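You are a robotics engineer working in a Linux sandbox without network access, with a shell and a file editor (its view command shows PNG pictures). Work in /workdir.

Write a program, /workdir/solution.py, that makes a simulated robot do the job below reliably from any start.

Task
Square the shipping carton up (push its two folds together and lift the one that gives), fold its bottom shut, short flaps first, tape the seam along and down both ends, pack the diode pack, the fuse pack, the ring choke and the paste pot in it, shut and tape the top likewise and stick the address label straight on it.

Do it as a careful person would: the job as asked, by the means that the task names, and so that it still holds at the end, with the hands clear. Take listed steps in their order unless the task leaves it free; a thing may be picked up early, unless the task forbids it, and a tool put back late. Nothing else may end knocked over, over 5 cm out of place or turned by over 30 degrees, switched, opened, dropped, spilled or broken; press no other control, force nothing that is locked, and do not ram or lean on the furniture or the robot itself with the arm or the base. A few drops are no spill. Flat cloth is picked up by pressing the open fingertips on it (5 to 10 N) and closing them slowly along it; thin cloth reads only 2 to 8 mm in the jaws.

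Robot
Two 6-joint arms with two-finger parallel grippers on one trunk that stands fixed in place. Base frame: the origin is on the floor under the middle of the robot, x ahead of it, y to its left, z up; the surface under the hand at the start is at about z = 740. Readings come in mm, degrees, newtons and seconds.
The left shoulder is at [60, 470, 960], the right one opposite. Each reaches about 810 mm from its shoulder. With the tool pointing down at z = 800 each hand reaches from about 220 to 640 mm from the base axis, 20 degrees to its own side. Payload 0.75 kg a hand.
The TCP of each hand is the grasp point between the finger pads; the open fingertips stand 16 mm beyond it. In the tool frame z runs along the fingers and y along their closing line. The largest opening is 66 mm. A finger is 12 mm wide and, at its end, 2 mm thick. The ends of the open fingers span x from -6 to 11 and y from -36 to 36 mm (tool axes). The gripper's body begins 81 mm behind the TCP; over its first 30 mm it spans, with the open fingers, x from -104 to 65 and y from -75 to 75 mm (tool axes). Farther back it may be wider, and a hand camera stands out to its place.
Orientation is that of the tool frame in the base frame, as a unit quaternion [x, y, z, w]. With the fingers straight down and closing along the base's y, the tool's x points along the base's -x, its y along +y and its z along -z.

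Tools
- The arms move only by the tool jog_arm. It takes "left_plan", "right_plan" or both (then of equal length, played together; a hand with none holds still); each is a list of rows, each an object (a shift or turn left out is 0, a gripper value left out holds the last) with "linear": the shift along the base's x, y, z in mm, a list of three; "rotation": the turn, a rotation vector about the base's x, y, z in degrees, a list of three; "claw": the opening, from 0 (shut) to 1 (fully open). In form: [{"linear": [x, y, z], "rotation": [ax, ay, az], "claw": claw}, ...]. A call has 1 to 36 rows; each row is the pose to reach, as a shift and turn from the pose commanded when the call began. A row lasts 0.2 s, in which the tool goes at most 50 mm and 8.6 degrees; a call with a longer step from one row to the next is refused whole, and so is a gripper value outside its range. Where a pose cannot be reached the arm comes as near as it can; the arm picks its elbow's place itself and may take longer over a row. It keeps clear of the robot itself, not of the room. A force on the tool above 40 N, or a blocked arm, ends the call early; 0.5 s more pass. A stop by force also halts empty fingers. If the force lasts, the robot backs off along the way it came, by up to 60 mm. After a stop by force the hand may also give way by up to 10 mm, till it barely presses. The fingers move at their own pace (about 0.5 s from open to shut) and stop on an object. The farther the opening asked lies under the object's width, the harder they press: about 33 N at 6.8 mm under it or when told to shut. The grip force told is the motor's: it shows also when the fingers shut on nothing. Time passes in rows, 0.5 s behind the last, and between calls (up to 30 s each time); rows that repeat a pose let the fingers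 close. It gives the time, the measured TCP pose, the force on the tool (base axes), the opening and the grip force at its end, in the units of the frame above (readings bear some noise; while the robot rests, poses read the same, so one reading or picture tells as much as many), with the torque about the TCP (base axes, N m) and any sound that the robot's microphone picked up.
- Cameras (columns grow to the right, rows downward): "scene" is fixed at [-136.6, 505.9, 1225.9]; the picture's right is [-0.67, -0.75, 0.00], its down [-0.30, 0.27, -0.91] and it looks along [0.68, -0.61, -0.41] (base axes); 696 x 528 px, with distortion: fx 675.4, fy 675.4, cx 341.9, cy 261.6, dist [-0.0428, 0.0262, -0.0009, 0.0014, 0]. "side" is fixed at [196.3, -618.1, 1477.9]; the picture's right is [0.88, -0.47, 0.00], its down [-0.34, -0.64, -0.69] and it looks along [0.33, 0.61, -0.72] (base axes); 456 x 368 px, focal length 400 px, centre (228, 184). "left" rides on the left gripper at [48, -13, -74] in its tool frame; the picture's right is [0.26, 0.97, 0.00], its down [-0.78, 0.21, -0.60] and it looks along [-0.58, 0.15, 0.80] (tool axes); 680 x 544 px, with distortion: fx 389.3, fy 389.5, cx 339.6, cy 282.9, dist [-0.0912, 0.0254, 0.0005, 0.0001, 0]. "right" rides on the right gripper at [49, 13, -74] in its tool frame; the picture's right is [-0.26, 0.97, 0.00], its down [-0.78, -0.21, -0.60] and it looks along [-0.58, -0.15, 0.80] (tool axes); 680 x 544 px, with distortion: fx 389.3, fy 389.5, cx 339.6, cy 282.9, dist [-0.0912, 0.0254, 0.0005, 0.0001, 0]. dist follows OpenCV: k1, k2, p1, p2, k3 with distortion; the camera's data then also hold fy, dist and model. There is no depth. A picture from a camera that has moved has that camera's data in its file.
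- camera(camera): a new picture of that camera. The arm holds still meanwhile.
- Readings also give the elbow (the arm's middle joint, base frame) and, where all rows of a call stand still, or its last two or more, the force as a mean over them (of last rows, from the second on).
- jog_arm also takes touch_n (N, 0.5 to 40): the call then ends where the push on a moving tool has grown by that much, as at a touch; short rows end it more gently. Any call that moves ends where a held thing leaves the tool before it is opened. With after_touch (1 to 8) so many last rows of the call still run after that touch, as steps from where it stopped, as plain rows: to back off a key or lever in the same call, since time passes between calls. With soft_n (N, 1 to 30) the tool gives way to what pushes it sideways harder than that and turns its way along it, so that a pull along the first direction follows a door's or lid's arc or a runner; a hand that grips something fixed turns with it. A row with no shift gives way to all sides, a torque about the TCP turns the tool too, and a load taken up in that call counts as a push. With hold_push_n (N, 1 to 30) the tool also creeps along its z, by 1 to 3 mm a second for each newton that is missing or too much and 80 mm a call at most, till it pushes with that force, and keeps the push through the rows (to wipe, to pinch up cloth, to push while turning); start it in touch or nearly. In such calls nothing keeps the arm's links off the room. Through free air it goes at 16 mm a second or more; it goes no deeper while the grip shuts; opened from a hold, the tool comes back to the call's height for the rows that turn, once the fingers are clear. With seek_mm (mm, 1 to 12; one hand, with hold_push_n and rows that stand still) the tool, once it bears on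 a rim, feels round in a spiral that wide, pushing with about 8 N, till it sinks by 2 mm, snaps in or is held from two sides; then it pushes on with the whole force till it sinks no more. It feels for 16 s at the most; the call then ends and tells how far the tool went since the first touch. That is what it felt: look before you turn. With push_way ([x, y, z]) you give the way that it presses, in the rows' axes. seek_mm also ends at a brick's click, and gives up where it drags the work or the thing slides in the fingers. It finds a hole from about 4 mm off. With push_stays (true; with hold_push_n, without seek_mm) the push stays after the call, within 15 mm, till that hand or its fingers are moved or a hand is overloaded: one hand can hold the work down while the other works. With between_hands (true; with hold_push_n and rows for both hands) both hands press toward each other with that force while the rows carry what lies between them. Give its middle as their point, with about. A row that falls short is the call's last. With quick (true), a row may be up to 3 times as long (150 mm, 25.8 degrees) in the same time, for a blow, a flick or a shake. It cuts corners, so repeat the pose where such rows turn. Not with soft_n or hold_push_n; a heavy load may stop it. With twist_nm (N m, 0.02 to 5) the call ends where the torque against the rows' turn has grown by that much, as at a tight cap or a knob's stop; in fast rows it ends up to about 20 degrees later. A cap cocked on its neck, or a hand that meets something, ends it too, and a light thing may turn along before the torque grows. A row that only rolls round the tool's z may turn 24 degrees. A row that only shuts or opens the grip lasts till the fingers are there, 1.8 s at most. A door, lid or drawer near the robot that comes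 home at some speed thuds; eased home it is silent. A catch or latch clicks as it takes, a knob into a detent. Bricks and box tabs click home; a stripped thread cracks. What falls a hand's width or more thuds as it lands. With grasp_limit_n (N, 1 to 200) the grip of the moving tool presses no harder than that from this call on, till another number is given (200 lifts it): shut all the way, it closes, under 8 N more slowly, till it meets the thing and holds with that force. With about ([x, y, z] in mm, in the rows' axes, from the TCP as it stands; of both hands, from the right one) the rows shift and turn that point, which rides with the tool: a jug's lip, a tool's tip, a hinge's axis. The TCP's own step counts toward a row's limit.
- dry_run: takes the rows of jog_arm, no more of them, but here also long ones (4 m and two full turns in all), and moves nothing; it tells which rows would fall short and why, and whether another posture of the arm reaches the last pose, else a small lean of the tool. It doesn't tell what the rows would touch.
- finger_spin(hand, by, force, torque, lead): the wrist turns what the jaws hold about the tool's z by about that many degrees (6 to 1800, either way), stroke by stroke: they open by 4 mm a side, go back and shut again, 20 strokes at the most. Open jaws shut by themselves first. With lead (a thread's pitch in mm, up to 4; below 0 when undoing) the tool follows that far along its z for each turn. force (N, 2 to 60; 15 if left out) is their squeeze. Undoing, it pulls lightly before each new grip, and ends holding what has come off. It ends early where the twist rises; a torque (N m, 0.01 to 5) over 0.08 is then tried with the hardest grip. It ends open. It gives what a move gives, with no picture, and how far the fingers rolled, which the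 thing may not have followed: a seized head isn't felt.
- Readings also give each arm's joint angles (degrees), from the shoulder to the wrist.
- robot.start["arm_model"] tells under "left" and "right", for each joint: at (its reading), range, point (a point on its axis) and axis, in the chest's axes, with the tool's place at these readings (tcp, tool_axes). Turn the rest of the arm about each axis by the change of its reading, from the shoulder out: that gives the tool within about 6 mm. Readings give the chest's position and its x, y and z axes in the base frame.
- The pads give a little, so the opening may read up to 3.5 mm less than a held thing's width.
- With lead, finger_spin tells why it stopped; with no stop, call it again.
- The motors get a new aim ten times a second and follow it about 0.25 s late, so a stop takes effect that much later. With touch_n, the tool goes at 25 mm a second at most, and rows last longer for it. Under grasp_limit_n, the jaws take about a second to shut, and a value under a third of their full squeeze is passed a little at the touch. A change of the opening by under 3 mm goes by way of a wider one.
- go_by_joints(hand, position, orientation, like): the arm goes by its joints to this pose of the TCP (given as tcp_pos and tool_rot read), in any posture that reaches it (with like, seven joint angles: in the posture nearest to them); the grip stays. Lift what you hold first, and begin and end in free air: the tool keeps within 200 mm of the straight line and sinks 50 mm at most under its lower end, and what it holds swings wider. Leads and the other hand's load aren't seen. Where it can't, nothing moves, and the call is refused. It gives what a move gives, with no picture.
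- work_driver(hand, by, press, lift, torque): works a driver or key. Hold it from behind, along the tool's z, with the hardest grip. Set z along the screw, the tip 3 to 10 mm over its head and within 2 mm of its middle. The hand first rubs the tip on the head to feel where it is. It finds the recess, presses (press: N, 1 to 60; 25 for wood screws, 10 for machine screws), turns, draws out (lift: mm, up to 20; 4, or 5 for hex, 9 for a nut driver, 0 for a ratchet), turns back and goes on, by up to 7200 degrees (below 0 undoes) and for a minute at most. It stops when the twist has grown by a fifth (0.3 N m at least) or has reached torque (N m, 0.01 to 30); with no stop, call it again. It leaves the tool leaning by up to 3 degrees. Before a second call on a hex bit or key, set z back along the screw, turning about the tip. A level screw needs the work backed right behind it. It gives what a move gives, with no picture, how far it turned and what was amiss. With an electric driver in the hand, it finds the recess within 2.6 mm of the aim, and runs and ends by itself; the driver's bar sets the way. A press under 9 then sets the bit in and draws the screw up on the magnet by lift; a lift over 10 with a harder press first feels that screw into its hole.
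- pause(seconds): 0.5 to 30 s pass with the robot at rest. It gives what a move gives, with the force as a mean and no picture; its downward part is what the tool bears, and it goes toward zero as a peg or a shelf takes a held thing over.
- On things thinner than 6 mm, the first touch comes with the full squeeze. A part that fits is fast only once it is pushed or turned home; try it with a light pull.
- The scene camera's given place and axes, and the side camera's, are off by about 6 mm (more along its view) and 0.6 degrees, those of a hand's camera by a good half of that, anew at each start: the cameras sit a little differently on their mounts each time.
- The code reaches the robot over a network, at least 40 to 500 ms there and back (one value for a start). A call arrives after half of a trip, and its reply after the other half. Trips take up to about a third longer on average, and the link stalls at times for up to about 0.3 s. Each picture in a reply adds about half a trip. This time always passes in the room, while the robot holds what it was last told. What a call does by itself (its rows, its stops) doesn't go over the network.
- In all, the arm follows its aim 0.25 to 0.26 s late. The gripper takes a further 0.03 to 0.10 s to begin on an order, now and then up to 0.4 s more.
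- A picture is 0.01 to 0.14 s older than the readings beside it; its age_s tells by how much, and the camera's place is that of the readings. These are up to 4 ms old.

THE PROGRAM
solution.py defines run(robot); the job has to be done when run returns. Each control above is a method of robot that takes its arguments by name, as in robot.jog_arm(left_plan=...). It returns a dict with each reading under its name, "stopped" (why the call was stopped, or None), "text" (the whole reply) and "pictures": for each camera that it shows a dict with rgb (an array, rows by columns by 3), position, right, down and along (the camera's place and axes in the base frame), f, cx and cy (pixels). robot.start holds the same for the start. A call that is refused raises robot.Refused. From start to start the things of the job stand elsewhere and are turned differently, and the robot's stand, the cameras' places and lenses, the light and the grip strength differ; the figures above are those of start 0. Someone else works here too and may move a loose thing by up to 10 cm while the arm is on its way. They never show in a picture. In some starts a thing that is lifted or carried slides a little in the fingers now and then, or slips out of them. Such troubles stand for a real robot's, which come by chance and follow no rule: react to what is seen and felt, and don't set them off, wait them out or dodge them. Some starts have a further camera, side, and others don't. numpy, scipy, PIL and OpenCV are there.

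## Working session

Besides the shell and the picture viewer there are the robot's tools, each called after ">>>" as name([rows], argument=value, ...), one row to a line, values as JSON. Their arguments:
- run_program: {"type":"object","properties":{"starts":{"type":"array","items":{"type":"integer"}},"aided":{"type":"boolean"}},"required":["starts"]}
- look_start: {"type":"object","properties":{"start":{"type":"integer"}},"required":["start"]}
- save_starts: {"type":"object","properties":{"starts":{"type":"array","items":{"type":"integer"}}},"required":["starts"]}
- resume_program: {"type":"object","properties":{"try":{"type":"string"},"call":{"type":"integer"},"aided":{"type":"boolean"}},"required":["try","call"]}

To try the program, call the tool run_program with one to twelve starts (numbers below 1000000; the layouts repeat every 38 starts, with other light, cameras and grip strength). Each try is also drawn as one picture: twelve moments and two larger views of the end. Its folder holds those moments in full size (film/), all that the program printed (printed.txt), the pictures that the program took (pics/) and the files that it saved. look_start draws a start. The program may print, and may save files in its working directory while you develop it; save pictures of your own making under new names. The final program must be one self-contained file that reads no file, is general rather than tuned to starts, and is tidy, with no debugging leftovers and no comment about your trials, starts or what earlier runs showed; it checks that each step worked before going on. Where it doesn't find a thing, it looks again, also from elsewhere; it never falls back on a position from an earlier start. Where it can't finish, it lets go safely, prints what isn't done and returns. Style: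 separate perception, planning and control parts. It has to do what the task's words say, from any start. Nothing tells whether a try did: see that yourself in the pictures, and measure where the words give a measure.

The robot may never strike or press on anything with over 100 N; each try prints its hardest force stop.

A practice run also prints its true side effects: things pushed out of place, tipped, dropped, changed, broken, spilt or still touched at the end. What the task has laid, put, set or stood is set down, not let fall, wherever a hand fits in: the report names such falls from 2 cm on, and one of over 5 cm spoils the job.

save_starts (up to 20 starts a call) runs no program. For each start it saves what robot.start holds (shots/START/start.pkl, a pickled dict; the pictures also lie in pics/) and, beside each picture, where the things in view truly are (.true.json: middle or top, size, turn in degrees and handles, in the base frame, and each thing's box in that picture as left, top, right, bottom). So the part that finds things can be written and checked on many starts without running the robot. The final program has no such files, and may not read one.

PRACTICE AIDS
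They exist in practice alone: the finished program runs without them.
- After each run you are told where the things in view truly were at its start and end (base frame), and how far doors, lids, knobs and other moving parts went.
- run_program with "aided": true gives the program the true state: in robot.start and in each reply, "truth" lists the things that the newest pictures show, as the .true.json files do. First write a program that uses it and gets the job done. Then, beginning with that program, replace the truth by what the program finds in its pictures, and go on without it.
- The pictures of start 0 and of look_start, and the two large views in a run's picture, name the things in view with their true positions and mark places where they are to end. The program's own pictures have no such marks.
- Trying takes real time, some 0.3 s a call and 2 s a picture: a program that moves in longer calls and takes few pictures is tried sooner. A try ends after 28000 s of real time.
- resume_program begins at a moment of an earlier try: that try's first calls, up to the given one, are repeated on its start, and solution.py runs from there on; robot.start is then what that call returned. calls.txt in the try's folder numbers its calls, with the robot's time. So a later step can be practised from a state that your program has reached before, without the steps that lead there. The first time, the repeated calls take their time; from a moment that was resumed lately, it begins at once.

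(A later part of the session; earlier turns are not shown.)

```bash
cd /workdir && sed -n 1,190p prog/d_stages.py
```

```text
from d_planning import *


# ======================================================================================
# Planning of the steps: where the carton is to stand, and how each hand meets it
# ======================================================================================

ENOUGH = 12.0
ROLLS = tuple(range(-180, 180, 30))
TIP = np.array([(x, y, 16.0) for x in (-2, 8) for y in (-2, 2)])
SHANK = np.array([(x, y, 0.0) for x in (-6, 11) for y in (-8, 8)])


@dataclass
class Plan:
    """For each hand a function that gives its pose, and how safe the whole is; below 0 it is not."""
    score: float
    tools: dict

    def poses(self, *sample):
        return {hand: tool(*sample) for hand, tool in self.tools.items()}

    def ways(self, samples):
        return {hand: [tool(*sample) for sample in samples] for hand, tool in self.tools.items()}


@dataclass
class Wish:
    """One hand's part in a step: its pose as tool(value, *sample), and the values to choose from."""
    hand: str
    tool: object
    options: list
    gap: float = 0
    elbow: float = FREE_ELBOW
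    load: np.ndarray = field(default_factory=lambda: NO_BALLS)
    standoff: float = STANDOFF


def plan_hands(scene, samples, cartons, *wishes, touched=('carton', 'table')):
    """Chooses for one hand after the other. cartons holds the carton's state at each sample, or is None."""
    fixed = scene.only(*(name for name in touched if name != 'carton' and name not in scene.goods))
    near = [fixed + (carton.blocks() if carton else []) for carton in cartons or [None] * len(samples)]
    plan, other = Plan(AMPLE, {}), None
    for wish in wishes:
        reach = Reach(wish.hand, scene.blocks(*touched), near, wish.gap, wish.load, wish.elbow, other)
        score, plan.tools[wish.hand] = reach.best(wish.tool, samples, wish.options, wish.standoff)
        plan.score = min(plan.score, score)
        if score < -20:
            return Plan(score, {rest.hand: functools.partial(rest.tool, rest.options[0][1]) for rest in wishes} | plan.tools)
        balls = np.vstack([finger_balls(round(wish.gap)), wish.load, body_balls(wish.hand)])
        other = [arm_balls(wish.hand, joints, balls) for joints in postures(wish.hand, plan.ways(samples)[wish.hand])]
    return plan


@functools.cache
def stances(azimuths, leans, rolls=ROLLS):
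    """Tool axes to choose from, each with a cost; the first azimuth and the first lean cost nothing."""
    return [(abs(azimuth - azimuths[0]) / 20 + abs(lean - leans[0]) / 6, leaning(azimuth, lean, roll))
            for azimuth in azimuths for lean in leans for roll in rolls]


def lowest(tool):
    return apply(tool, TIP)[:, 2].min()


def uppermost(tool, gap):
    """The height of the higher fingertip."""
    return lowest(tool) + gap / 2 * abs(tool[2, 1])


def toward_shoulder(hand, point):
    return atan2(*(SHOULDER[hand] - point)[1::-1])


def clearance(scene, cartons):
    """The least distance between the carton, in any of these states, and the other things or the bench's edge."""
    points = np.array([carton.points() for carton in cartons])
    gaps = block_gaps(points, 0, scene.blocks('carton', 'table', 'stand'))
    inward = (points - scene.edge[:3, 3]) @ scene.edge[:3, 0]
    return np.minimum(gaps, np.where(points[..., 2] < scene.table + 5, inward + 15, np.inf).min(1))


def gap_score(gap):
    """Things that overlap lack more than can be forgiven."""
    return gap if gap > 0 else gap + GRAZING


def room_score(scene, *cartons):
    return gap_score(clearance(scene, cartons).min())


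def passage(scene, way):
    """The clearance along a way; as much as is lacking at its start is forgiven until it has left there."""
    gaps = clearance(scene, way)
    return gap_score((gaps + max(ENOUGH - gaps[0], 0) * np.linspace(1.5, 0, len(way)).clip(0, 1)).min())


def slides(start, goal):
    """Ways over the bench: shifting and turning at once, shifting first, or turning first."""
    swing, shift = wrap(yaw_of(goal.frame) - yaw_of(start.frame)), goal.middle - start.middle
    even = np.linspace(0, 1, 7)
    early, late = (2 * even).clip(0, 1), (2 * even - 1).clip(0, 1)
    return [[start.moved(along * shift, around * swing) for along, around in zip(*shares)]
            for shares in ((even, even), (early, late), (late, early))]


def best_slide(scene, start, goal):
    best = (-np.inf, None)
    for way in slides(start, goal):
        if best[0] < ENOUGH:
            best = max(best, (passage(scene, way), way), key=lambda pair: pair[0])
    return best


def best_place(carton, seeds, scores, moving=4.0):
    """Where the least of scores(carton there) is highest; any move from the present place has a cost.

    seeds are rows of x, y and yaw for the carton's middle. Returns that score and the carton there.
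    """
    here = np.append(carton.middle[:2], yaw_of(carton.frame))
    best = {'value': -np.inf}

    def consider(place):
        change = place - here
        there = carton.moved(np.append(change[:2], 0), change[2]) if change.any() else carton
        cost = moving * change.any() + np.hypot(*change[:2]) / 150 + abs(change[2]) / 60
        score = ENOUGH
        for part in itertools.chain([ENOUGH], scores(there)):
            score = min(score, part)
            value = score - cost - 30 * (score < 0)
            if value <= best['value']:
                return False
        best.update(value=value, score=score, carton=there, place=place)
        return True

    consider(here)
    for offset in ((0, 0, 0), (0, 30, 0), (25, 0, 10), (25, 30, 0), (-12, 15, -10)):
        for seed in seeds:
            consider(np.add(seed, offset, dtype=float))
        for size in (1, 0.5):
            steps = size * np.vstack([np.diag((24, 24, 10)), np.diag((-24, -24, -10))])
            for _ in range(6):
                if not any(consider(best['place'] + step) for step in steps):
                    break
        if best['score'] >= 0 or not seeds:
            break
    return best['score'], best['carton']


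def grid(xs, ys, yaws):
    return list(itertools.product(xs, ys, yaws))


def plan_look(scene, hand, mount, other, point, azimuth, elevation, distance, steady):
    """A pose from which the hand's camera sees the point from about that side; if steady, at just that elevation."""
    screen = scene.carton if scene.carton and np.linalg.norm(point - scene.carton.middle) > 90 else None

    def sight(swing, rise):
        return heading(azimuth + swing) * cos(elevation + rise) + Z * sin(elevation + rise)

    def tool(value):
        swing, rise, far, roll = value
        ray = -sight(swing, rise)
        camera = axes_from(ray, np.cross(ray, heading(azimuth + swing) - Z)) @ rot_z(roll) @ rot_x(-15)
        return pose(camera, point - ray * distance * far) @ inverse(mount)

    @functools.cache
    def hidden(swing, rise):
        line = point + np.outer(np.linspace(0, 250, 11), sight(swing, rise))
        return screen is not None and block_gaps(line, 0, screen.blocks()) < 35

    options = [(abs(swing) / 8 + abs(rise) / 4 + abs(far - 1) * 20 + abs(roll) / 40 + 8 * hidden(swing, rise), (swing, rise, far, roll))
               for swing in (-50, -25, 0, 25, 50) for rise in ((0,) if steady else (-24, -12, 0, 12)) for far in (0.8, 1, 1.3, 1.7)
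               for roll in (-90, -45, 0, 45, 90, 180)]
    score, tool = Reach(hand, scene.blocks(), gap=FULL_GAP, other=[other]).best(tool, [()], options)
    return Plan(score, {hand: tool})


def plan_retreat(scene, hand, tool, gap, load, other):
    """A pose a little farther from everything, or None if the hand is clear."""
    reach = Reach(hand, scene.blocks(), gap=gap, load=load, other=[other] * 2)
    if reach.margins([[tool]])[0] > ENOUGH:
        return None
    away = unit((tool[:3, 3] - (scene.carton.middle if scene.carton else SHOULDER[OTHER[hand]])) * (1, 1, 0) + 1e-6)
    goals = [shifted(tool, 45 * unit(way)) for way in (-tool[:3, 2], Z - tool[:3, 2], Z, away + Z, away, Z - SIDE[hand] * Y)]
    margins = reach.margins([[goal] for goal in goals]) + reach.margins([[blend(tool, goal, 0.4)] for goal in goals])
    return goals[int(np.argmax(margins + (4, 3, 4, 0, 0, 0)))] if margins.max() > -60 else None


# ---- Making room. The left hand can only just reach the carton, and the label feeder may stand in its way.
```

```bash
cd /workdir && sed -n 455,662p prog/d_stages.py; python tmp/tr.py 74; cat tmp/tr.py
```

```text
# ---- Folding. Flap 0 or 3 is the right hand's, flap 1 or 2 the left's.

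SHORT_FLAP, LONG_FLAP = {'right': 0, 'left': 1}, {'right': 3, 'left': 2}


def on_flap(carton, index, radius=50):
    """The fingertip on the outside of a flap at any angle; the stance's azimuth counts from the wall's normal."""
    level = carton.walls()[index][0][:3, :3]
    hinged = functools.cache(functools.partial(carton.flap, index))

    def tool(stance, angle, out):
        flap = hinged(angle)
        return touching(level @ stance, apply(flap, (BOARD + out, 0, radius)), flap[:3, 0])
    return tool


def deepest_fold(stance):
    """The angle of a flap at which the finger's shank, and no longer its tip, lies against it."""
    for angle in range(130, 100, -1):
        normal = stance.T @ (cos(angle), 0, sin(angle))
        if (SHANK @ normal).min() > (TIP @ normal).min():
            break
    return angle


@functools.cache
def folding_stances():
    return [(cost + max(126 - deepest_fold(stance), 0), stance) for cost, stance in stances((0, -30, 30), (25, 20, 32, 40))]


def plan_short_flaps(scene, carton):
    """A flap springs back by two fifths of its fold, so both are folded well into the carton."""
    samples = [(0, 20), (0, 0), (45, 0), (90, 0), (130, 0), (60, 0)]
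    cartons = [replace(carton, up=(angle, angle, 0, 0)) for angle, _ in samples]
    return plan_hands(scene, samples, cartons, *(Wish(hand, on_flap(carton, SHORT_FLAP[hand]), folding_stances()) for hand in HANDS))


def short_flap_scores(scene, carton):
    yield room_score(scene, carton)
    yield plan_short_flaps(scene, carton).score


def astride_hinge(carton, index):
    """Open jaws, one above the other: the upper fingertip folds the flap, and the lower one ends up bracing the wall."""
    level = carton.walls()[index][0][:3, :3]
    hinged = functools.cache(functools.partial(carton.flap, index))

    def tool(stance, angle, out, *_):
        flap, span = hinged(angle), -np.sign(stance[2, 1]) * FULL_GAP * stance[:, 1]
        radius = min((span[0] - BOARD * (1 - cos(angle)) - 1) / max(sin(angle), 0.1), 50)
        return shifted(touching(level @ stance, apply(flap, (BOARD + out, 0, radius)), flap[:3, 0]), level @ span / 2)
    return tool


def plan_first_long_flap(scene, carton):
    """The right fingers, spread, hold both short flaps down while the left hand folds its long flap."""
    def spreader(stance, angle, out, height):
        return carton.frame @ with_tip_at(stance, np.array([0, -20 - sin(8) * max(height - 47, 0), height]))

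    samples = [(0, 20, 130), (0, 0, 22), (45, 0, 22), (90, 0, 22), (90, 0, 130)]
    return plan_hands(scene, samples, None, Wish('right', spreader, stances((-90,), (8,), (180,)), 50, standoff=0),
                      Wish('left', astride_hinge(carton, LONG_FLAP['left']), stances((10, -5, 25), (44, 38, 50), (-90, 90)), FULL_GAP))


def plan_second_long_flap(scene, carton, left):
    """The right hand folds its long flap while the left, at the pose left, keeps the other one down."""
    samples = [(0, 20), (0, 0), (45, 0), (90, 0), (45, 0)]
    cartons = [replace(carton, up=(90, 90, 90, angle)) for angle, _ in samples]
    return plan_hands(scene, samples, cartons, Wish('left', lambda *_: left, [(0, None)], standoff=0),
                      Wish('right', on_flap(carton, LONG_FLAP['right'], 56), stances((0, -25, 25), (35, 28, 42))))


# ---- Taping. The roller runs toward the robot; a station is its place along the seam, its height
# above the top, and the gun's tilt toward the way it runs.

BENCH_GRIP = pose(axes_from(-Z, -X), (-197, 32, -11))   # as deep as the bench lets the fingers go
GUN_GRIP = pose(axes_from(-Z, -X), (-200, 32, -35))     # deep enough for the roller's push not to pry the jaws open
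STANDING_TILT = -41                                     # the gun stands by itself, on its roller and its roll
HANGING = 65                                            # the roller's height above the bench while the gun is carried
NOSE = np.array([(ROLLER * cos(a), ROLLER * sin(a), -GUN_HALF) for a in range(0, 360, 10)])


def gun_on_nose(table, foot, yaw, pitch):
    """The gun with its handle raised by pitch and its roller on the bench."""
    rotation = rot_z(yaw) @ rot_y(pitch)
    return pose(rotation, np.append((foot + GUN_HALF * rotation[:, 2])[:2], table - (NOSE @ rotation.T)[:, 2].min()))


def plan_raising(scene, gun):
    """The gun would pivot in the jaws if lifted level, so it is drawn up on its nose; the tool takes the share of that way."""
    def tool(value, share):
        foot, yaw = value
        drawn = np.interp(share, (0.07, 0.75), (0, 1))
        bearing = np.interp(share, (0, 0.2, 0.65, 1), (0, 3.5, 3.5, 0))
        return gun_on_nose(scene.table - bearing, (1 - drawn) * gun[:3, 3] + drawn * foot,
                           yaw_of(gun) + drawn * (yaw - yaw_of(gun)), 90 * share) @ BENCH_GRIP

    options = [(np.linalg.norm((x, y) - gun[:2, 3]) / 60 + abs(yaw + 90) / 15, (np.array([x, y, 0]), yaw))
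               for x in (400, 450, 500) for y in (-380, -430, -480, -530) for yaw in (-90, -110, -70)]
    load = moved_balls(inverse(BENCH_GRIP), GUN_BALLS[GUN_BALLS[:, 0] < -60])
    return plan_hands(replace(scene, gun=None), [(share,) for share in (0, 0.25, 0.5, 0.75, 1)], None,
                      Wish('right', tool, options, 30, 54, load, 0), touched=('table',))


def plan_standing(scene, near):
    """Where the gun can be stood up and taken anew; the tool takes the gun's tilt, its height and the grip."""
    def tool(value, tilt, height, grip):
        foot, yaw = value
        return pose(rot_z(yaw) @ rot_y(90) @ rot_z(tilt), (*foot, scene.table + ROLLER + height)) @ grip

    options = [(np.linalg.norm((x, y) - near[:2]) / 60 + abs(yaw + 110) / 15, ((x, y), yaw))
               for x in (375, 400, 430) for y in (-380, -430, -480, -530) for yaw in (-110, -130)]
    samples = [(0, HANGING, BENCH_GRIP), (STANDING_TILT, 0, BENCH_GRIP), (STANDING_TILT, 0, GUN_GRIP)]
    return plan_hands(replace(scene, gun=None), samples, None, Wish('right', tool, options, 44, LOADED_ELBOW, load_balls('gun', BENCH_GRIP), 0),
                      touched=('table',))


def seam_frame(carton):
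    return carton.frame @ flat_pose(0, 0, OUTER[2], 180)


def gun_at(carton, along, height, tilt):
    return seam_frame(carton) @ pose(rot_z(90) @ rot_y(90) @ rot_z(tilt), (along, 0, height))


def gun_wrench(tool, force):
    """What the hand has to bear for the gun's weight and for a force at its roller."""
    gun, tcp, weight = tool @ inverse(GUN_GRIP), tool[:3, 3], GUN_WEIGHT * Z
    moment = np.cross(gun[:3, 3] - tcp, force) + np.cross(apply(gun, GUN_MIDDLE) - tcp, weight)
    return np.append(force + 1.4 * weight, moment / 1000)


def roller_force(tool, moment, way):
    """How hard the roller presses that way, told by the moment about the fingers, which reads truest."""
    idle, loaded = (gun_wrench(tool, force)[3:] @ tool[:3, 2] for force in (0 * way, way))
    return (-moment @ tool[:3, 2] - idle) / (loaded - idle)


def gun_way(scene, start, goal, load):
    """Poses for straight moves, on which the gun keeps hanging as it does."""
    def tool(corners_, leg, share):
        return blend(corners_[leg], corners_[leg + 1], share)

    top = max(start[2, 3], goal[2, 3])
    options = [(rise / 30 + abs(late - 0.5) * 2, (start, shifted(via, Z * (top + rise - via[2, 3])), goal)) for rise in (0, 40, 80)
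               for late in (0, 0.5, 1) for via in (blend(start, goal, late), pose(blend(start, goal, 0.5)[:3, :3], (start[0, 3], goal[1, 3], 0)),
                                                   pose(blend(start, goal, 0.5)[:3, :3], (goal[0, 3], start[1, 3], 0)))]
    samples = [(0, 0.33), (0, 0.67), (0, 1), (1, 0.33), (1, 0.67)]
    _, best = Reach('right', scene.blocks(), gap=22, load=load, elbow=54).best(tool, samples, options)
    return [best(0, 1), goal]


def plan_taping(scene, carton):
    """The right hand's tool takes a station and the share of the last tilt; the left one presses and braces."""
    def right(last_tilt, along, height, share, aside=0):
        return shifted(gun_at(carton, along, height, 5 + share * (last_tilt - 5)) @ GUN_GRIP, -aside * carton.frame[:3, 1])

    stations = [(-140, -45, 0, 110), (-135, -45, 0), (-112, 24, 0), (-5, 13, 0), (94, 13, 0.1), (118, 20, 1),
                (131, 8, 1), (116, -46, 1), (150, -30, 0.3), (170, 60, 0.1)]
    gun = Wish('right', right, [(0, 70), (2, 64), (6, 58), (10, 52)], 22, LOADED_ELBOW, moved_balls(inverse(GUN_GRIP), GUN_BALLS), 0)
    return plan_hands(replace(scene, gun=None), stations, None, gun, touched=('carton',))


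def plan_pressing(scene, carton, taping, bracing):
    """The left hand straddles the seam until the tape holds, then braces the carton beside the seam."""
    spot, gap = ((-10, 52), 0) if bracing else ((-52, 0), FULL_GAP)
    stations = [(-5, 13, 0), (45, 13, 0.05), (94, 13, 0.1), (116, -46, 1)] if bracing else [(-112, 24, 0), (-5, 13, 0)]

    def left(stance, *_):
        return carton.frame @ touching(stance, np.append(spot, OUTER[2]), Z)

    options = stances((90, 70, 110), (45, 38, 52), (180, 120, -120, 0)) if bracing else stances((140, 125, 160), (38, 30, 46), (180, 0))
    gun = Wish('right', lambda _, *station: taping.tools['right'](*station), [(0, None)], 22,
               load=moved_balls(inverse(GUN_GRIP), GUN_BALLS), standoff=0)
    return plan_hands(replace(scene, gun=None), stations, [replace(carton, up=SHUT)] * len(stations), gun, Wish('left', left, options, gap))


def plan_shutting(scene, carton, left):
    """The right hand straddles the seam and shuts both long flaps, so that the left one can take the pose left."""
    def right(stance, height):
        return carton.frame @ touching(stance, np.array([58, 0, OUTER[2] + height]), Z)

    return plan_hands(scene, [(0,), (25,), (48,), (70,)], None, Wish('left', lambda *_: left, [(0, None)], FULL_GAP, standoff=0),
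                      Wish('right', right, stances((0, 180), (0, 10, 20), (0, 180)), FULL_GAP, standoff=0))


def taping_scores(scene, carton):
    taping = plan_taping(scene, carton)
    yield taping.score
    for bracing in (True, False):
        pressing = plan_pressing(scene, carton, taping, bracing)
        yield pressing.score + 4
    yield plan_shutting(scene, carton, pressing.tools['left']()).score + 4


def long_flap_scores(scene, carton):
    yield room_score(scene, carton)
    yield from taping_scores(scene, carton)
    first = plan_first_long_flap(scene, carton)
    yield first.score
    yield plan_second_long_flap(scene, carton, first.tools['left'](90, 0, 0)).score


# ---- Packing. The left hand brings each good from the tray to a spot on the bench; the right one,
# which can lean so as to pass between the flaps, puts it in. A good's frame has x along its length.

-7+(T88) -6+(T88) -5+(B88) -4+(B89) -4+(T88) -4+(T89) -4+(T89) -4+(B89) -4+(T88) -3+(B89) -2+(T89) 1+(T90) 1+(B90) 2+(T90) 2+(T90) 3+(T91) 3+(T91) 3+(T91) 4+(B91) 4+(T91) 5+(T91) 7+(B91) 7+(B93) 7+(B91) 8+(T91) 8+(B91) 8+(T91) 8+(T91) 9+(B93) 9+(B92) 13+(T91) 14+(T91) 14NO(B92 74/28 M0.97) 14+(T92) 16+(T94) 16NO(T94 74/9 M0.82) 17NO(B92 74/9 M0.83) 18NO(T95 74/4 M0.91) 18NO(B93 74/7 M0.95) 19+(T94) 19NO(B93 74/7 M1.14) 19NO(T91 74/9 M0.79) 20NO(B93 74/28 M1.03) 20NO(T96 74/28 M0.95) 21+(T94) 22NO(T96 74/28 M1.03) 23NO(B93 74/9 M0.89) 24NO(B95 74/28 M0.93) 26NO(T92 74/9 M0.71) 26NO(B95 74/28 M1.04) 34NO(T94 74/9 M0.81) 34NO(T94 74/9 M0.85)
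import re,sys,glob,numpy as np
def lat(l):
    m=re.search(r'gun:\[([^\]]*)\]y(-?\d+)t(\d+) intool',l); c=re.search(r' c\[([^\]]*)\]y(-?\d+)',l)
    if not(m and c): return None
    G=np.array(m.group(1).split(),float)+.5*np.array([1,-1,1]); C=np.array(c.group(1).split(),float)+.5*np.array([1,-1,1]); y=np.radians((float(c.group(2))+90)%180-90); t=float(m.group(3))
    n=np.array([-np.sin(y),np.cos(y),0]); return (G-C)@n-71.75+143*np.sin(np.radians(t-90)),t,C[2]<820
rows=[]
for run in sys.argv[1:]:
  for d in sorted(glob.glob(f'runs/{int(run):03d}_start*'),key=lambda s:int(s.split('start')[1])):
    L=open(d+'/trace.txt').readlines(); heard=''
    for l in L:
        if 'roll_tape>press' in l: heard+=l
        if 'roll_tape>lay>' in l:
            r=lat(l); M=re.search(r' M(-?[\d.]+)',l)
            if r: rows.append((r[0],'rip' in heard+l,f"{run}/{d.split('start')[1]}",r[1],'T' if r[2] else 'B',abs(float(M.group(1))) if M else 0))
            heard=''
print(' '.join(f"{a:.0f}{'+' if ok else 'NO'}({w}{t:.0f}{'' if ok else f' {n} M{M}'})" for a,ok,n,t,w,M in sorted(rows)))
```

```bash
cd /workdir; grep -n -i "gun" prog/b_models.py; sed -n '/^class Scene/,$p' prog/b_models.py; cat ed.py; cat t.sh
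```

```text
180:# The tape gun's frame lies in its roller: x from the handle to the nose, z along the roller.
181:GUN_HALF = 29.0
182:GUN_WEIGHT, GUN_MIDDLE = 5.0, np.array([-113, 43, 0.0])
183:GUN_BLOCKS = (((-162, 4, -29), (-52, 114, 29)), ((-296, 20, -29), (-160, 44, 20)), ((-60, -14, -29), (14, 40, 35)))
184:GUN_BALLS = np.vstack([balls_in((-296, 21, -14), (-160, 43, 14), 13), balls_in((-60, -12, -29), (12, 12, 40), 12),
208:    return moved_balls(inverse(grip), GUN_BALLS if size is None else balls_in(size * (-0.5, -0.5, 0), size * (0.5, 0.5, 1), 10))
218:    gun: np.ndarray = None
230:        if self.gun is not None:
231:            found['gun'] = [block(self.gun, *extent) for extent in GUN_BLOCKS]
260:        below = flat_pose(*frame[:2, 3], self.floor_at(frame[:3, 3]) + GUN_HALF * (name == 'gun'), atan2(-frame[0, 1], frame[1, 1]))
class Scene:
    """What is known of the room. Until a part of it is seen, a generous block stands for it."""
    table: float = 741.0
    edge: np.ndarray = field(default_factory=lambda: flat_pose(280, -475, 741, 0))
    card: list = field(default_factory=lambda: [block(WORLD, (630, -600, 740), (900, 500, 1020))])
    carton: Carton = None
    gun: np.ndarray = None
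    feeder: np.ndarray = None
    label: np.ndarray = None
    tray: np.ndarray = None
    goods: dict = field(default_factory=dict)

    def solids(self):
        found = {'table': [block(self.edge, (0, -600, -100), (900, 1500, 0))], 'card': self.card,
                 'stand': [block(WORLD, (-300, -700, 600), (175, 700, 848))]
                 + [block(pose(None, place), (-55, -55, -130), (55, 55, 25)) for place in SHOULDER.values()]}
        if self.carton is not None:
            found['carton'] = self.carton.blocks()
        if self.gun is not None:
            found['gun'] = [block(self.gun, *extent) for extent in GUN_BLOCKS]
        if self.feeder is not None:
            found['feeder'] = [standing(self.feeder, FEEDER_SIZE), block(self.feeder, (-63, -52, 68), (-55, 52, 75))]
        if self.label is not None:
            found['label'] = [standing(self.label, np.append(LABEL_SIZE, 2))]
        if self.tray is not None:
            found['tray'] = [standing(self.tray, TRAY_SIZE)]
        found.update({name: [standing(frame, GOODS[name])] for name, frame in self.goods.items()})
        if self.feeder is None or self.carton is None:
            found['unseen'] = [block(WORLD, (240, -800, 740), (900, 500, self.table + 90))]
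        return found

    def floor_at(self, point):
        on_tray = (np.abs(apply(inverse(self.tray), point)[:2]) < TRAY_SIZE[:2] / 2).all()
        return self.table + TRAY_FLOOR * on_tray

    def shift_feeder(self, shift):
        self.feeder = shifted(self.feeder, shift)
        self.label = None if self.label is None else shifted(self.label, shift)

    def take(self, name):
        """The thing is in a hand now."""
        if name in GOODS:
            self.goods.pop(name, None)
        else:
            setattr(self, name, None)

    def lose(self, name, frame):
        """The thing has left the hand at that frame, and lies about there."""
        below = flat_pose(*frame[:2, 3], self.floor_at(frame[:3, 3]) + GUN_HALF * (name == 'gun'), atan2(-frame[0, 1], frame[1, 1]))
        if name in GOODS:
            self.goods[name] = below
        else:
            setattr(self, name, below)

    def only(self, *names):
        return [solid for name in names for solid in self.solids()[name]]

    def blocks(self, *spared):
        return [solid for name, solids in self.solids().items() if name not in spared for solid in solids]
def sub(f,a,b):
    import glob
    f=glob.glob(f'/workdir/prog/{f}*.py')[0];s=open(f).read(); assert s.count(a)==1,(f,s.count(a),a); open(f,'w').write(s.replace(a,b))
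def between(f,a,b,new):
    """replaces from the text a up to (not including) the text b"""
    import glob
    f=glob.glob(f'/workdir/prog/{f}*.py')[0];s=open(f).read(); assert s.count(a)==1,(f,s.count(a),a); i=s.index(a); j=s.index(b,i+1) if b else len(s); open(f,'w').write(s[:i]+new+s[j:])
#!/bin/bash
# t.sh run start first last : compact trace
awk -v a=$3 -v b=$4 '$1>=a && $1<=b' /workdir/runs/$(printf %03d $1)_start$2/trace.txt | grep -v "${5:-NOTHING}" | sed -E 's/^([0-9]+) t[0-9]+ [a-z_]+>/\1 /; s/roll_tape>//; s/>move//; s/_w>//; s/gun:[^i]*t([0-9]+) in/t\1 /; s/\[ +/[/g; s/ +/ /g' | cut -c1-230
```

```bash
cd /workdir && ./t.sh 74 18 160 203 | cut -c1-250; sed -n '/== 5/,$p' runs/074_start18/out.txt | cut -c1-220 | head -30
```

```text
160 bring>draw>approach>settle |r [258 -172 944] e[0 -1 2] F[5 7 -2] g30.1/0 lw=84 c[257 -173 852]y-83t88 
161 bring>draw>approach>settle |r [258 -172 943] e[0 -1 1] F[0 2 4] g30.1/0 lw=84 c[257 -173 852]y-83t88 
162 bring>draw>approach>settle |r [258 -173 940] e[0 -1 -2] F[-4 -6 -1] g30.1/0 lw=84 c[257 -173 852]y-83t88 
163 bring>draw>stay |r [259 -172 940] e[0 -1 -2] F[-3 -5 0] g2.5/26 lw=84 c[257 -172 852]y-84t88 
164 bring>draw |r [296 -140 945] e[-1 1 1] F[-6 -8 0] g2.5/25 ftf=-2 lw=78 c[293 -141 857]y-81t90 
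165 bring>draw |r [297 -139 945] e[0 1 3] F[2 4 12] g2.5/25 ftf=-2 lw=77 c[293 -140 856]y-80t90 
166 bring>draw>stay |r [297 -139 945] e[0 1 3] F[-1 0 0] g26.5/0 ftf=-2 lw=77 c[292 -140 856]y-80t90 
167 bring>draw>leave |r [297 -142 986] e[0 -2 0] F[0 1 -7] g26.5/0 ftf=-2 lw=77 c[292 -140 856]y-80t90 
168 bring>see>see_carton>look>travel |l [291 44 1113] e[1 -3 -1] F[-7 8 -7] g65.7/0 ftf=-2 lw=77 c[292 -140 856]y-80t90 
170 bring>see>see_carton>look>travel |r [239 -270 1117] e[1 -1 1] F[4 5 4] g65.8/0 lw=77 c[292 -140 856]y-80t90 
172 approach>travel |l [351 12 986] e[0 2 -2] F[0 1 3] g0.1/20 ftf=-2 lw=77 c[292 -140 856]y-80t90 
173 approach>travel |r [382 -283 992] e[-1 -2 0] F[0 0 4] g0.1/20 lw=77 c[292 -140 856]y-80t90 
176 approach |l [350 -15 950] e[0 -1 1] F[-6 8 -1] g0.1/20 |r [383 -264 949] e[0 1 0] F[2 0 5] g0.1/20 lw=77 c[292 -140 856]y-80t90 
177 move |l [349 -33 950] e[0 1 1] F[-8 10 -2] g0.1/20 |r [384 -246 949] e[0 -1 0] F[-7 -5 0] g0.1/19 lw=77 rbf=2 c[292 -140 856]y-80t90 
178 move |l [345 -62 945] e[-4 0 -1] F[-9 14 1] g0.1/19 |r [385 -219 945] e[-1 -1 -1] F[-6 -7 0] g0.1/19 bbf=-3 fbf=-2 lbf=2 lw=48 rbf=7 c[257 -135 856]y-54t90 
179 move |l [344 -81 927] e[-3 1 -1] F[-8 13 0] g0.1/19 |r [386 -198 926] e[-1 -1 -3] F[-7 -8 1] g0.1/20 bbf=-2 lbf=2 lw=26 rbf=3 c[276 -116 856]y-43t90 
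180 move |l [347 -87 904] e[1 4 -1] F[1 0 4] g0.1/19 |r [387 -191 901] e[0 -3 -3] F[0 -2 5] g0.1/20 lbf=2 lw=24 rbf=3 c[287 -130 856]y-32t90 
181 move |l [347 -93 903] e[-1 -5 22] F[2 -3 20] g0.1/20 |r [387 -196 877] e[0 -4 -3] F[2 1 4] g0.1/20 btf=-4 lw=21 rbf=2 c[286 -130 856]y-31t90 
182 move |l [351 -86 903] e[3 -8 38] F[4 -8 18] g0.1/20 |r [392 -201 871] e[5 0 7] F[6 5 14] g0.1/20 btf=3 lw=26 rbf=-4 c[289 -134 856]y-31t90 
184 move |l [347 -80 923] e[0 2 -4] F[9 -13 -3] g0.1/20 |r [386 -197 927] e[-1 0 -1] F[0 0 -6] g0.1/19 lw=32 rbf=2 c[289 -151 865]y-29t94 
185 leave |l [350 -50 976] e[1 0 -3] F[9 -11 -1] g0.1/20 |r [385 -218 985] e[-1 -1 0] F[1 1 -7] g0.1/19 lw=56 c[298 -181 856]y-33t90 
186 see>see_carton>look>travel |l [291 40 1118] e[0 1 3] F[7 -8 4] g65.9/0 lw=56 c[298 -181 856]y-33t90 
188 see>see_carton>look>travel |r [235 -276 1119] e[-1 0 3] F[5 4 4] g65.6/0 lw=56 c[298 -181 856]y-33t90 
190 see>see_carton>look>travel |l [217 -44 1075] e[-1 1 0] F[4 -11 2] g65.9/0 lw=56 c[298 -181 856]y-33t90 
192 see>see_carton>look>travel |r [340 -300 1079] e[-1 0 -4] F[-6 -3 -5] g65.6/0 lw=56 c[298 -181 856]y-33t90 
194 see>see_carton>look>travel |l [407 177 1143] e[-1 0 2] F[3 -2 -3] g65.9/0 lw=56 c[298 -181 856]y-33t90 
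196 see>see_carton>look>travel |r [120 -199 1200] e[1 -2 2] F[1 1 -6] g65.6/0 lw=56 c[298 -181 856]y-33t90 
198 see>see_carton>look>travel |l [164 158 1308] e[1 4 1] F[-1 0 -6] g65.9/0 lw=56 c[298 -181 856]y-33t90 
200 see>see_carton>look>travel |r [212 -358 1205] e[-3 0 0] F[3 3 6] g65.6/0 c[298 -181 856]y-33t90 
202 withdraw>stay |r [210 -358 1205] e[-2 -1 0] F[4 1 2] g65.6/0 c[298 -181 856]y-33t90 
203 withdraw>stay |l [163 161 1312] e[-1 2 2] F[2 -4 8] g65.9/0 c[298 -181 856]y-33t90 
== 5 standing the carton up call 134 t0 real 570
134   draw [ 344. -168.] -90
155   see mine[ 272 -170  857]y-90 sk92 up[0 0 0 0] -> mine[ 258 -168  857]y-83 sk84 up[0 0 0 0] | true lw=84 c[ 257 -173  852]y-83t88
== 6 folding the short bottom flaps call 155 t0 real 658
155   draw [ 368. -132.] -80
171   see mine[ 296 -137  857]y-80 sk84 up[0 0 0 0] -> mine[ 295 -136  857]y-80 sk77 up[0 0 0 0] | true lw=77 c[ 292 -140  856]y-80t90
TROUBLE the carton was not found @ 201 fold_short_flaps>see>see_carton>_t
TROUBLE the carton was not found @ 219 recover>see>see_carton>_t
TROUBLE the carton was not found @ 237 recover>see>see_carton>_t
TROUBLE the carton was not found @ 255 recover>see>see_carton>_t
TROUBLE the carton was not found @ 273 recover>see>see_carton>_t
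273 FAILED ("Trouble(Trouble('the carton was not found'))", ['attempt'])
279   draw [ 388. -134.] -80
== end call 286 t718 real 1133 cpu 81
```

```bash
cd /workdir && ./t.sh 74 18 134 160 | cut -c1-200; sed -n '/== 3/,/== 5/p' runs/074_start18/out.txt | cut -c1-220; for d in runs/07[124]_start*; do echo $d $(sed -n '/== 4/,/== 8/p' $d/out.txt | grep -E "^== |see|draw" | sed -E 's/^== ([0-9]+).*/[\1]/; s/.*draw.*/draw/; s/.*-> mine\[ *([0-9]+) +(-?[0-9]+).*\]y(-?[0-9]+) sk([0-9]+).*\| true.*/(\1,\2,y\3)sk\4/'); done
```

```text
135 draw>rest>travel |l [327 371 998] e[1 -1 1] F[7 -2 3] g65.7/0 c[490 -14 742]y-109t0 
136 draw>approach>travel |r [344 -64 830] e[-1 -1 1] F[0 2 3] g29.9/0 c[490 -14 742]y-109t0 
138 draw>approach |r [380 -76 804] e[0 -1 1] F[-1 1 4] g29.9/0 c[490 -14 742]y-109t0 
139 draw>stay |r [380 -76 804] e[0 0 0] F[-2 -2 4] g2.4/25 c[491 -13 742]y-109t0 
140 draw |r [334 -270 945] e[2 0 0] F[2 1 4] g2.4/25 bw=96 rw=84 c[258 -174 856]y-83t90 
141 draw |r [334 -270 944] e[2 0 1] F[2 1 8] g2.5/25 bw=96 rw=84 c[259 -173 855]y-83t90 
142 draw>stay |r [334 -270 943] e[2 0 0] F[4 1 1] g26.3/0 bw=96 rw=84 c[257 -173 852]y-83t88 
143 draw>leave |r [358 -268 978] e[0 1 -2] F[-12 -5 -2] g26.3/0 lw=84 c[257 -173 852]y-83t88 
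144 see>see_carton>look>travel |l [272 23 1107] e[-1 1 -2] F[-4 8 -4] g65.7/0 lw=84 c[257 -173 852]y-83t88 
146 see>see_carton>look>travel |r [213 -302 1115] e[1 1 -1] F[4 3 6] g66.1/0 lw=84 c[257 -173 852]y-83t88 
148 see>see_carton>look>travel |l [198 -68 1072] e[0 -2 -3] F[-2 10 -2] g65.7/0 lw=84 c[257 -173 852]y-83t88 
150 see>see_carton>look>travel |r [318 -328 1080] e[1 1 -3] F[-3 -1 -1] g66.1/0 lw=84 c[257 -173 852]y-83t88 
152 see>see_carton>look>travel |l [400 147 1142] e[0 1 0] F[0 -2 -4] g65.7/0 lw=84 c[257 -173 852]y-83t88 
154 see>see_carton>look>travel |r [97 -227 1198] e[0 -3 0] F[1 2 -5] g66.1/0 lw=84 c[257 -173 852]y-83t88 
156 bring>draw>rest>travel |l [327 371 1000] e[1 -1 3] F[7 -4 1] g65.7/0 rw=84 c[257 -173 852]y-83t88 
157 bring>draw>approach>travel |r [256 -169 987] e[-2 3 0] F[1 1 4] g30.1/0 lw=84 c[257 -173 852]y-83t88 
159 bring>draw>approach |r [259 -171 940] e[0 1 -2] F[0 1 4] g30.1/0 lw=84 c[257 -173 852]y-83t88 
160 bring>draw>approach>settle |r [258 -172 944] e[0 -1 2] F[5 7 -2] g30.1/0 lw=84 c[257 -173 852]y-83t88 
== 3 opening the carton call 71 t0 real 289
71   drag [462. -90.] -110
91   see mine[486 -24 740]y-110 sk2 up[0 0 0 0] -> mine[486 -20 740]y-112 sk4 up[0 0 0 0] | true lw=2 c[484 -25 742]y-112t0
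117   see mine[486 -20 744]y-112 sk21 up[0 0 0 0] -> mine[484 -20 744]y-112 sk22 up[0 0 0 0] | true lw=21 c[482 -25 742]y-112t0
== 4 squaring the carton call 117 t0 real 473
134   see mine[484 -20 744]y-112 sk90 up[0 0 0 0] -> mine[492  -8 744]y-108 sk92 up[0 0 0 0] | true  c[490 -14 742]y-109t0
== 5 standing the carton up call 134 t0 real 570
runs/071_start11
runs/071_start13 [4] (490,-94,y-85)sk92 [5] draw (309,-162,y-84)sk90 [6] (312,-162,y-84)sk90 [7] draw (409,-218,y0)sk90 (406,-218,y-2)sk90 [8]
runs/071_start16 [4] (473,-97,y-96)sk92 [5] draw (347,-101,y-95)sk89 [6] (352,-101,y-95)sk90 [7] draw (385,-195,y-0)sk90 (384,-195,y-1)sk90 [8]
runs/071_start22 [4] (472,-93,y-90)sk92 [5] draw (348,-118,y-90)sk88 [6] (351,-118,y-91)sk90 [7] draw (383,-197,y-0)sk90 (382,-198,y-2)sk90 [8]
runs/071_start24 [4] (454,-100,y-97)sk92 [5] draw (322,-152,y-90)sk88 [6] (323,-154,y-90)sk90 [7] draw (392,-205,y-1)sk90 (390,-206,y-1)sk90 [8]
runs/071_start27 [4] (457,-82,y-91)sk92 [5] draw (308,-143,y-90)sk88 [6] (312,-145,y-90)sk90 [7] draw (381,-205,y-0)sk90 (381,-206,y-1)sk90 [8]
runs/071_start29 [4] (456,-65,y-88)sk93 [5] draw (309,-153,y-90)sk89 [6] (311,-151,y-92)sk90 [7] draw (413,-217,y-2)sk90 (412,-216,y-1)sk90 [8]
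runs/071_start39 [4] (521,-26,y-96)sk92 [5] draw (314,-53,y-89)sk80 [6] (324,-65,y-86)sk90 [7] draw (398,-219,y-7)sk90 (397,-220,y-6)sk90 [8]
runs/071_start41 [4] (455,-117,y-100)sk22 (454,-115,y-100)sk23 (465,-105,y-97)sk92 [5] draw (323,-116,y-100)sk90 [6] (328,-116,y-101)sk90 [7] draw (399,-205,y-1)sk90 (396,-206,y-3)sk90 [8]
runs/071_start5 [4] (450,-73,y-87)sk92 [5] draw (336,-106,y-90)sk88 [6] (338,-109,y-90)sk90 [7] draw (445,-226,y-11)sk90 (443,-229,y-12)sk90 [8]
runs/071_start6 [4] (464,-108,y-88)sk92 [5] draw (309,-142,y-90)sk89 [6] (313,-146,y-89)sk90 [7] draw (390,-209,y-1)sk90 (387,-212,y-2)sk90 [8]
runs/071_start68 [4] (459,-89,y-91)sk92 [5] draw (320,-156,y-90)sk88 [6] (323,-158,y-90)sk90 [7] draw (393,-206,y-0)sk90 (390,-209,y-2)sk90 [8]
runs/072_start0 [4] (460,-53,y-104)sk92 [5] draw (356,-68,y-69)sk89 [6] (359,-71,y-68)sk90 [7] draw (408,-191,y-1)sk90 (406,-194,y-2)sk90 [8]
runs/072_start10 [4] (467,-38,y-105)sk92 [5] draw (372,-10,y-89)sk88 [6] (372,-13,y-89)sk90 [7] draw (410,-194,y-0)sk90 (413,-197,y-1)sk90 [8]
runs/072_start11 [4] (446,-52,y-80)sk91 [5] draw (360,-59,y-80)sk89 [6] (364,-61,y-80)sk90 [7] draw (412,-195,y-1)sk90 (414,-199,y-2)sk90 [8]
runs/072_start14 [4] (471,-61,y-109)sk92 [5] draw (300,-68,y-100)sk83 [6] (304,-76,y-100)sk90 [7] draw (406,-217,y-1)sk90 (394,-221,y-9)sk90 draw (398,-206,y-1)sk90 (404,-205,y-2)sk90 (408,-198,y-1)sk90 (411,-190,y-1)sk90 == end call 302 t749 real 1263 cpu 103
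runs/072_start17 [4] (476,-90,y-98)sk92 [5] draw (266,-196,y-83)sk84 [6] draw (283,-165,y-90)sk80 (284,-178,y-90)sk90 [7] draw (402,-216,y-2)sk90 (398,-219,y-3)sk90 [8]
runs/072_start18 [4] (491,-7,y-107)sk92 [5] draw (269,-193,y-80)sk82 [6] draw (310,-169,y-80)sk82 (316,-178,y-80)sk90 [7] draw (405,-217,y-6)sk90 (405,-218,y-7)sk90 [8]
runs/072_start2 [4] (501,-8,y-106)sk92 [5] draw (351,-19,y-69)sk88 [6] (355,-26,y-69)sk90 [7] draw (409,-193,y-1)sk90 (411,-195,y-3)sk90 [8]
runs/072_start24 [4] (459,-96,y-102)sk93 [5] draw (222,-178,y-85)sk83 [6] draw (238,-180,y-84)sk84 (241,-192,y-84)sk90 [7] draw (379,-206,y-1)sk90 (377,-208,y-2)sk90 [8]
runs/072_start4 [4] (451,-104,y-86)sk90 [5] draw (226,-207,y-83)sk84 [6] draw (252,-201,y-85)sk84 (256,-208,y-85)sk90 [7] draw (406,-217,y-1)sk90 (405,-218,y-3)sk90 [8]
runs/072_start5 [4] (485,-131,y-79)sk94 [5] draw (357,-131,y-79)sk90 [6] (360,-130,y-80)sk90 [7] draw (446,-225,y-11)sk90 (440,-231,y-21)sk90 draw (425,-237,y-6)sk90 (427,-235,y-6)sk90 (429,-232,y-6)sk90 (432,-226,y-6)sk90 draw (432,-214,y-7)sk90 draw (455,-216,y-6)sk90 == end call 394 t955 real 1498 cpu 94
runs/072_start7 [4] (475,-46,y-111)sk92 [5] draw (358,-9,y-90)sk88 [6] (363,-11,y-89)sk90 [7] draw (410,-196,y-2)sk90 (412,-198,y-2)sk90 [8]
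runs/072_start9 [4] (463,-35,y-103)sk92 [5] draw (363,-52,y-70)sk88 [6] (368,-59,y-70)sk90 [7] draw (403,-215,y-2)sk90 (404,-217,y-3)sk90 [8]
runs/074_start14 [4] (471,-55,y-109)sk92 [5] draw (305,-37,y-102)sk84 [6] (305,-42,y-102)sk90 [7] draw (419,-241,y-1)sk90 (414,-249,y-4)sk90 [8]
runs/074_start18 [4] (492,-8,y-108)sk92 [5] draw (258,-168,y-83)sk84 [6] draw (295,-136,y-80)sk77 TROUBLE the carton was not found @ 201 fold_short_flaps>see>see_carton>_t TROUBLE the carton was not found @ 219 recover>see>see_carton>_t TROUBLE the carton was not found @ 237 recover>see>see_carton>_t TROUBLE the carton was not found @ 255 recover>see>see_carton>_t TROUBLE the carton was not found @ 273 recover>see>see_carton>_t draw == end call 286 t718 real 1133 cpu 81
runs/074_start19 [4] (527,-34,y-104)sk92 [5] draw (361,-27,y-106)sk90 [6] draw (360,-36,y-101)sk89 (363,-36,y-100)sk90 [7] draw (418,-242,y-2)sk90 (419,-246,y-1)sk90 [8]
runs/074_start20 [4] (478,33,y-104)sk61 (479,35,y-104)sk60 (487,20,y-104)sk92 [5] draw (258,-198,y-82)sk84 [6] draw (300,-142,y-80)sk80 (313,-157,y-76)sk90 [7] draw (419,-241,y-2)sk90 (415,-245,y-3)sk90 [8]
runs/074_start21 [4] (497,-74,y-81)sk92 [5] draw (358,-77,y-80)sk89 [6] (362,-79,y-81)sk90 [7] draw (418,-246,y-1)sk90 (417,-248,y-2)sk90 [8]
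runs/074_start25
runs/074_start26 [4] (468,-41,y-108)sk92 [5] draw (365,21,y-95)sk89 [6] (369,19,y-95)sk90 [7] draw (409,-234,y-2)sk90 (411,-236,y0)sk90 [8]
runs/074_start28 [4] (464,-40,y-108)sk92 [5] draw (226,-183,y-82)sk84 [6] draw (263,-167,y-75)sk83 (269,-179,y-74)sk90 [7] draw (418,-241,y-1)sk90 (420,-244,y-2)sk90 [8]
runs/074_start4 [4] (449,-104,y-86)sk91 [5] draw (240,-151,y-87)sk83 [6] (243,-162,y-87)sk90 [7] draw (418,-243,y-1)sk90 (419,-247,y-3)sk90 [8]
runs/074_start5 [4] (507,-113,y-86)sk93 [5] draw (357,-108,y-86)sk89 [6] (359,-111,y-85)sk90 [7] draw (458,-238,y-11)sk90 (457,-241,y-14)sk90 [8]
runs/074_start7 [4] (474,-47,y-110)sk92 [5] draw (334,-19,y-62)sk90 [6] draw (323,-19,y-62)sk88 (326,-24,y-62)sk90 [7] draw (421,-242,y-1)sk90 (419,-247,y-3)sk90 [8]
runs/074_start9 [4] (478,-31,y-109)sk92 [5] draw (359,7,y-90)sk88 [6] (363,2,y-89)sk90 [7] draw (408,-229,y-2)sk90 (406,-229,y-2)sk90 [8]
```

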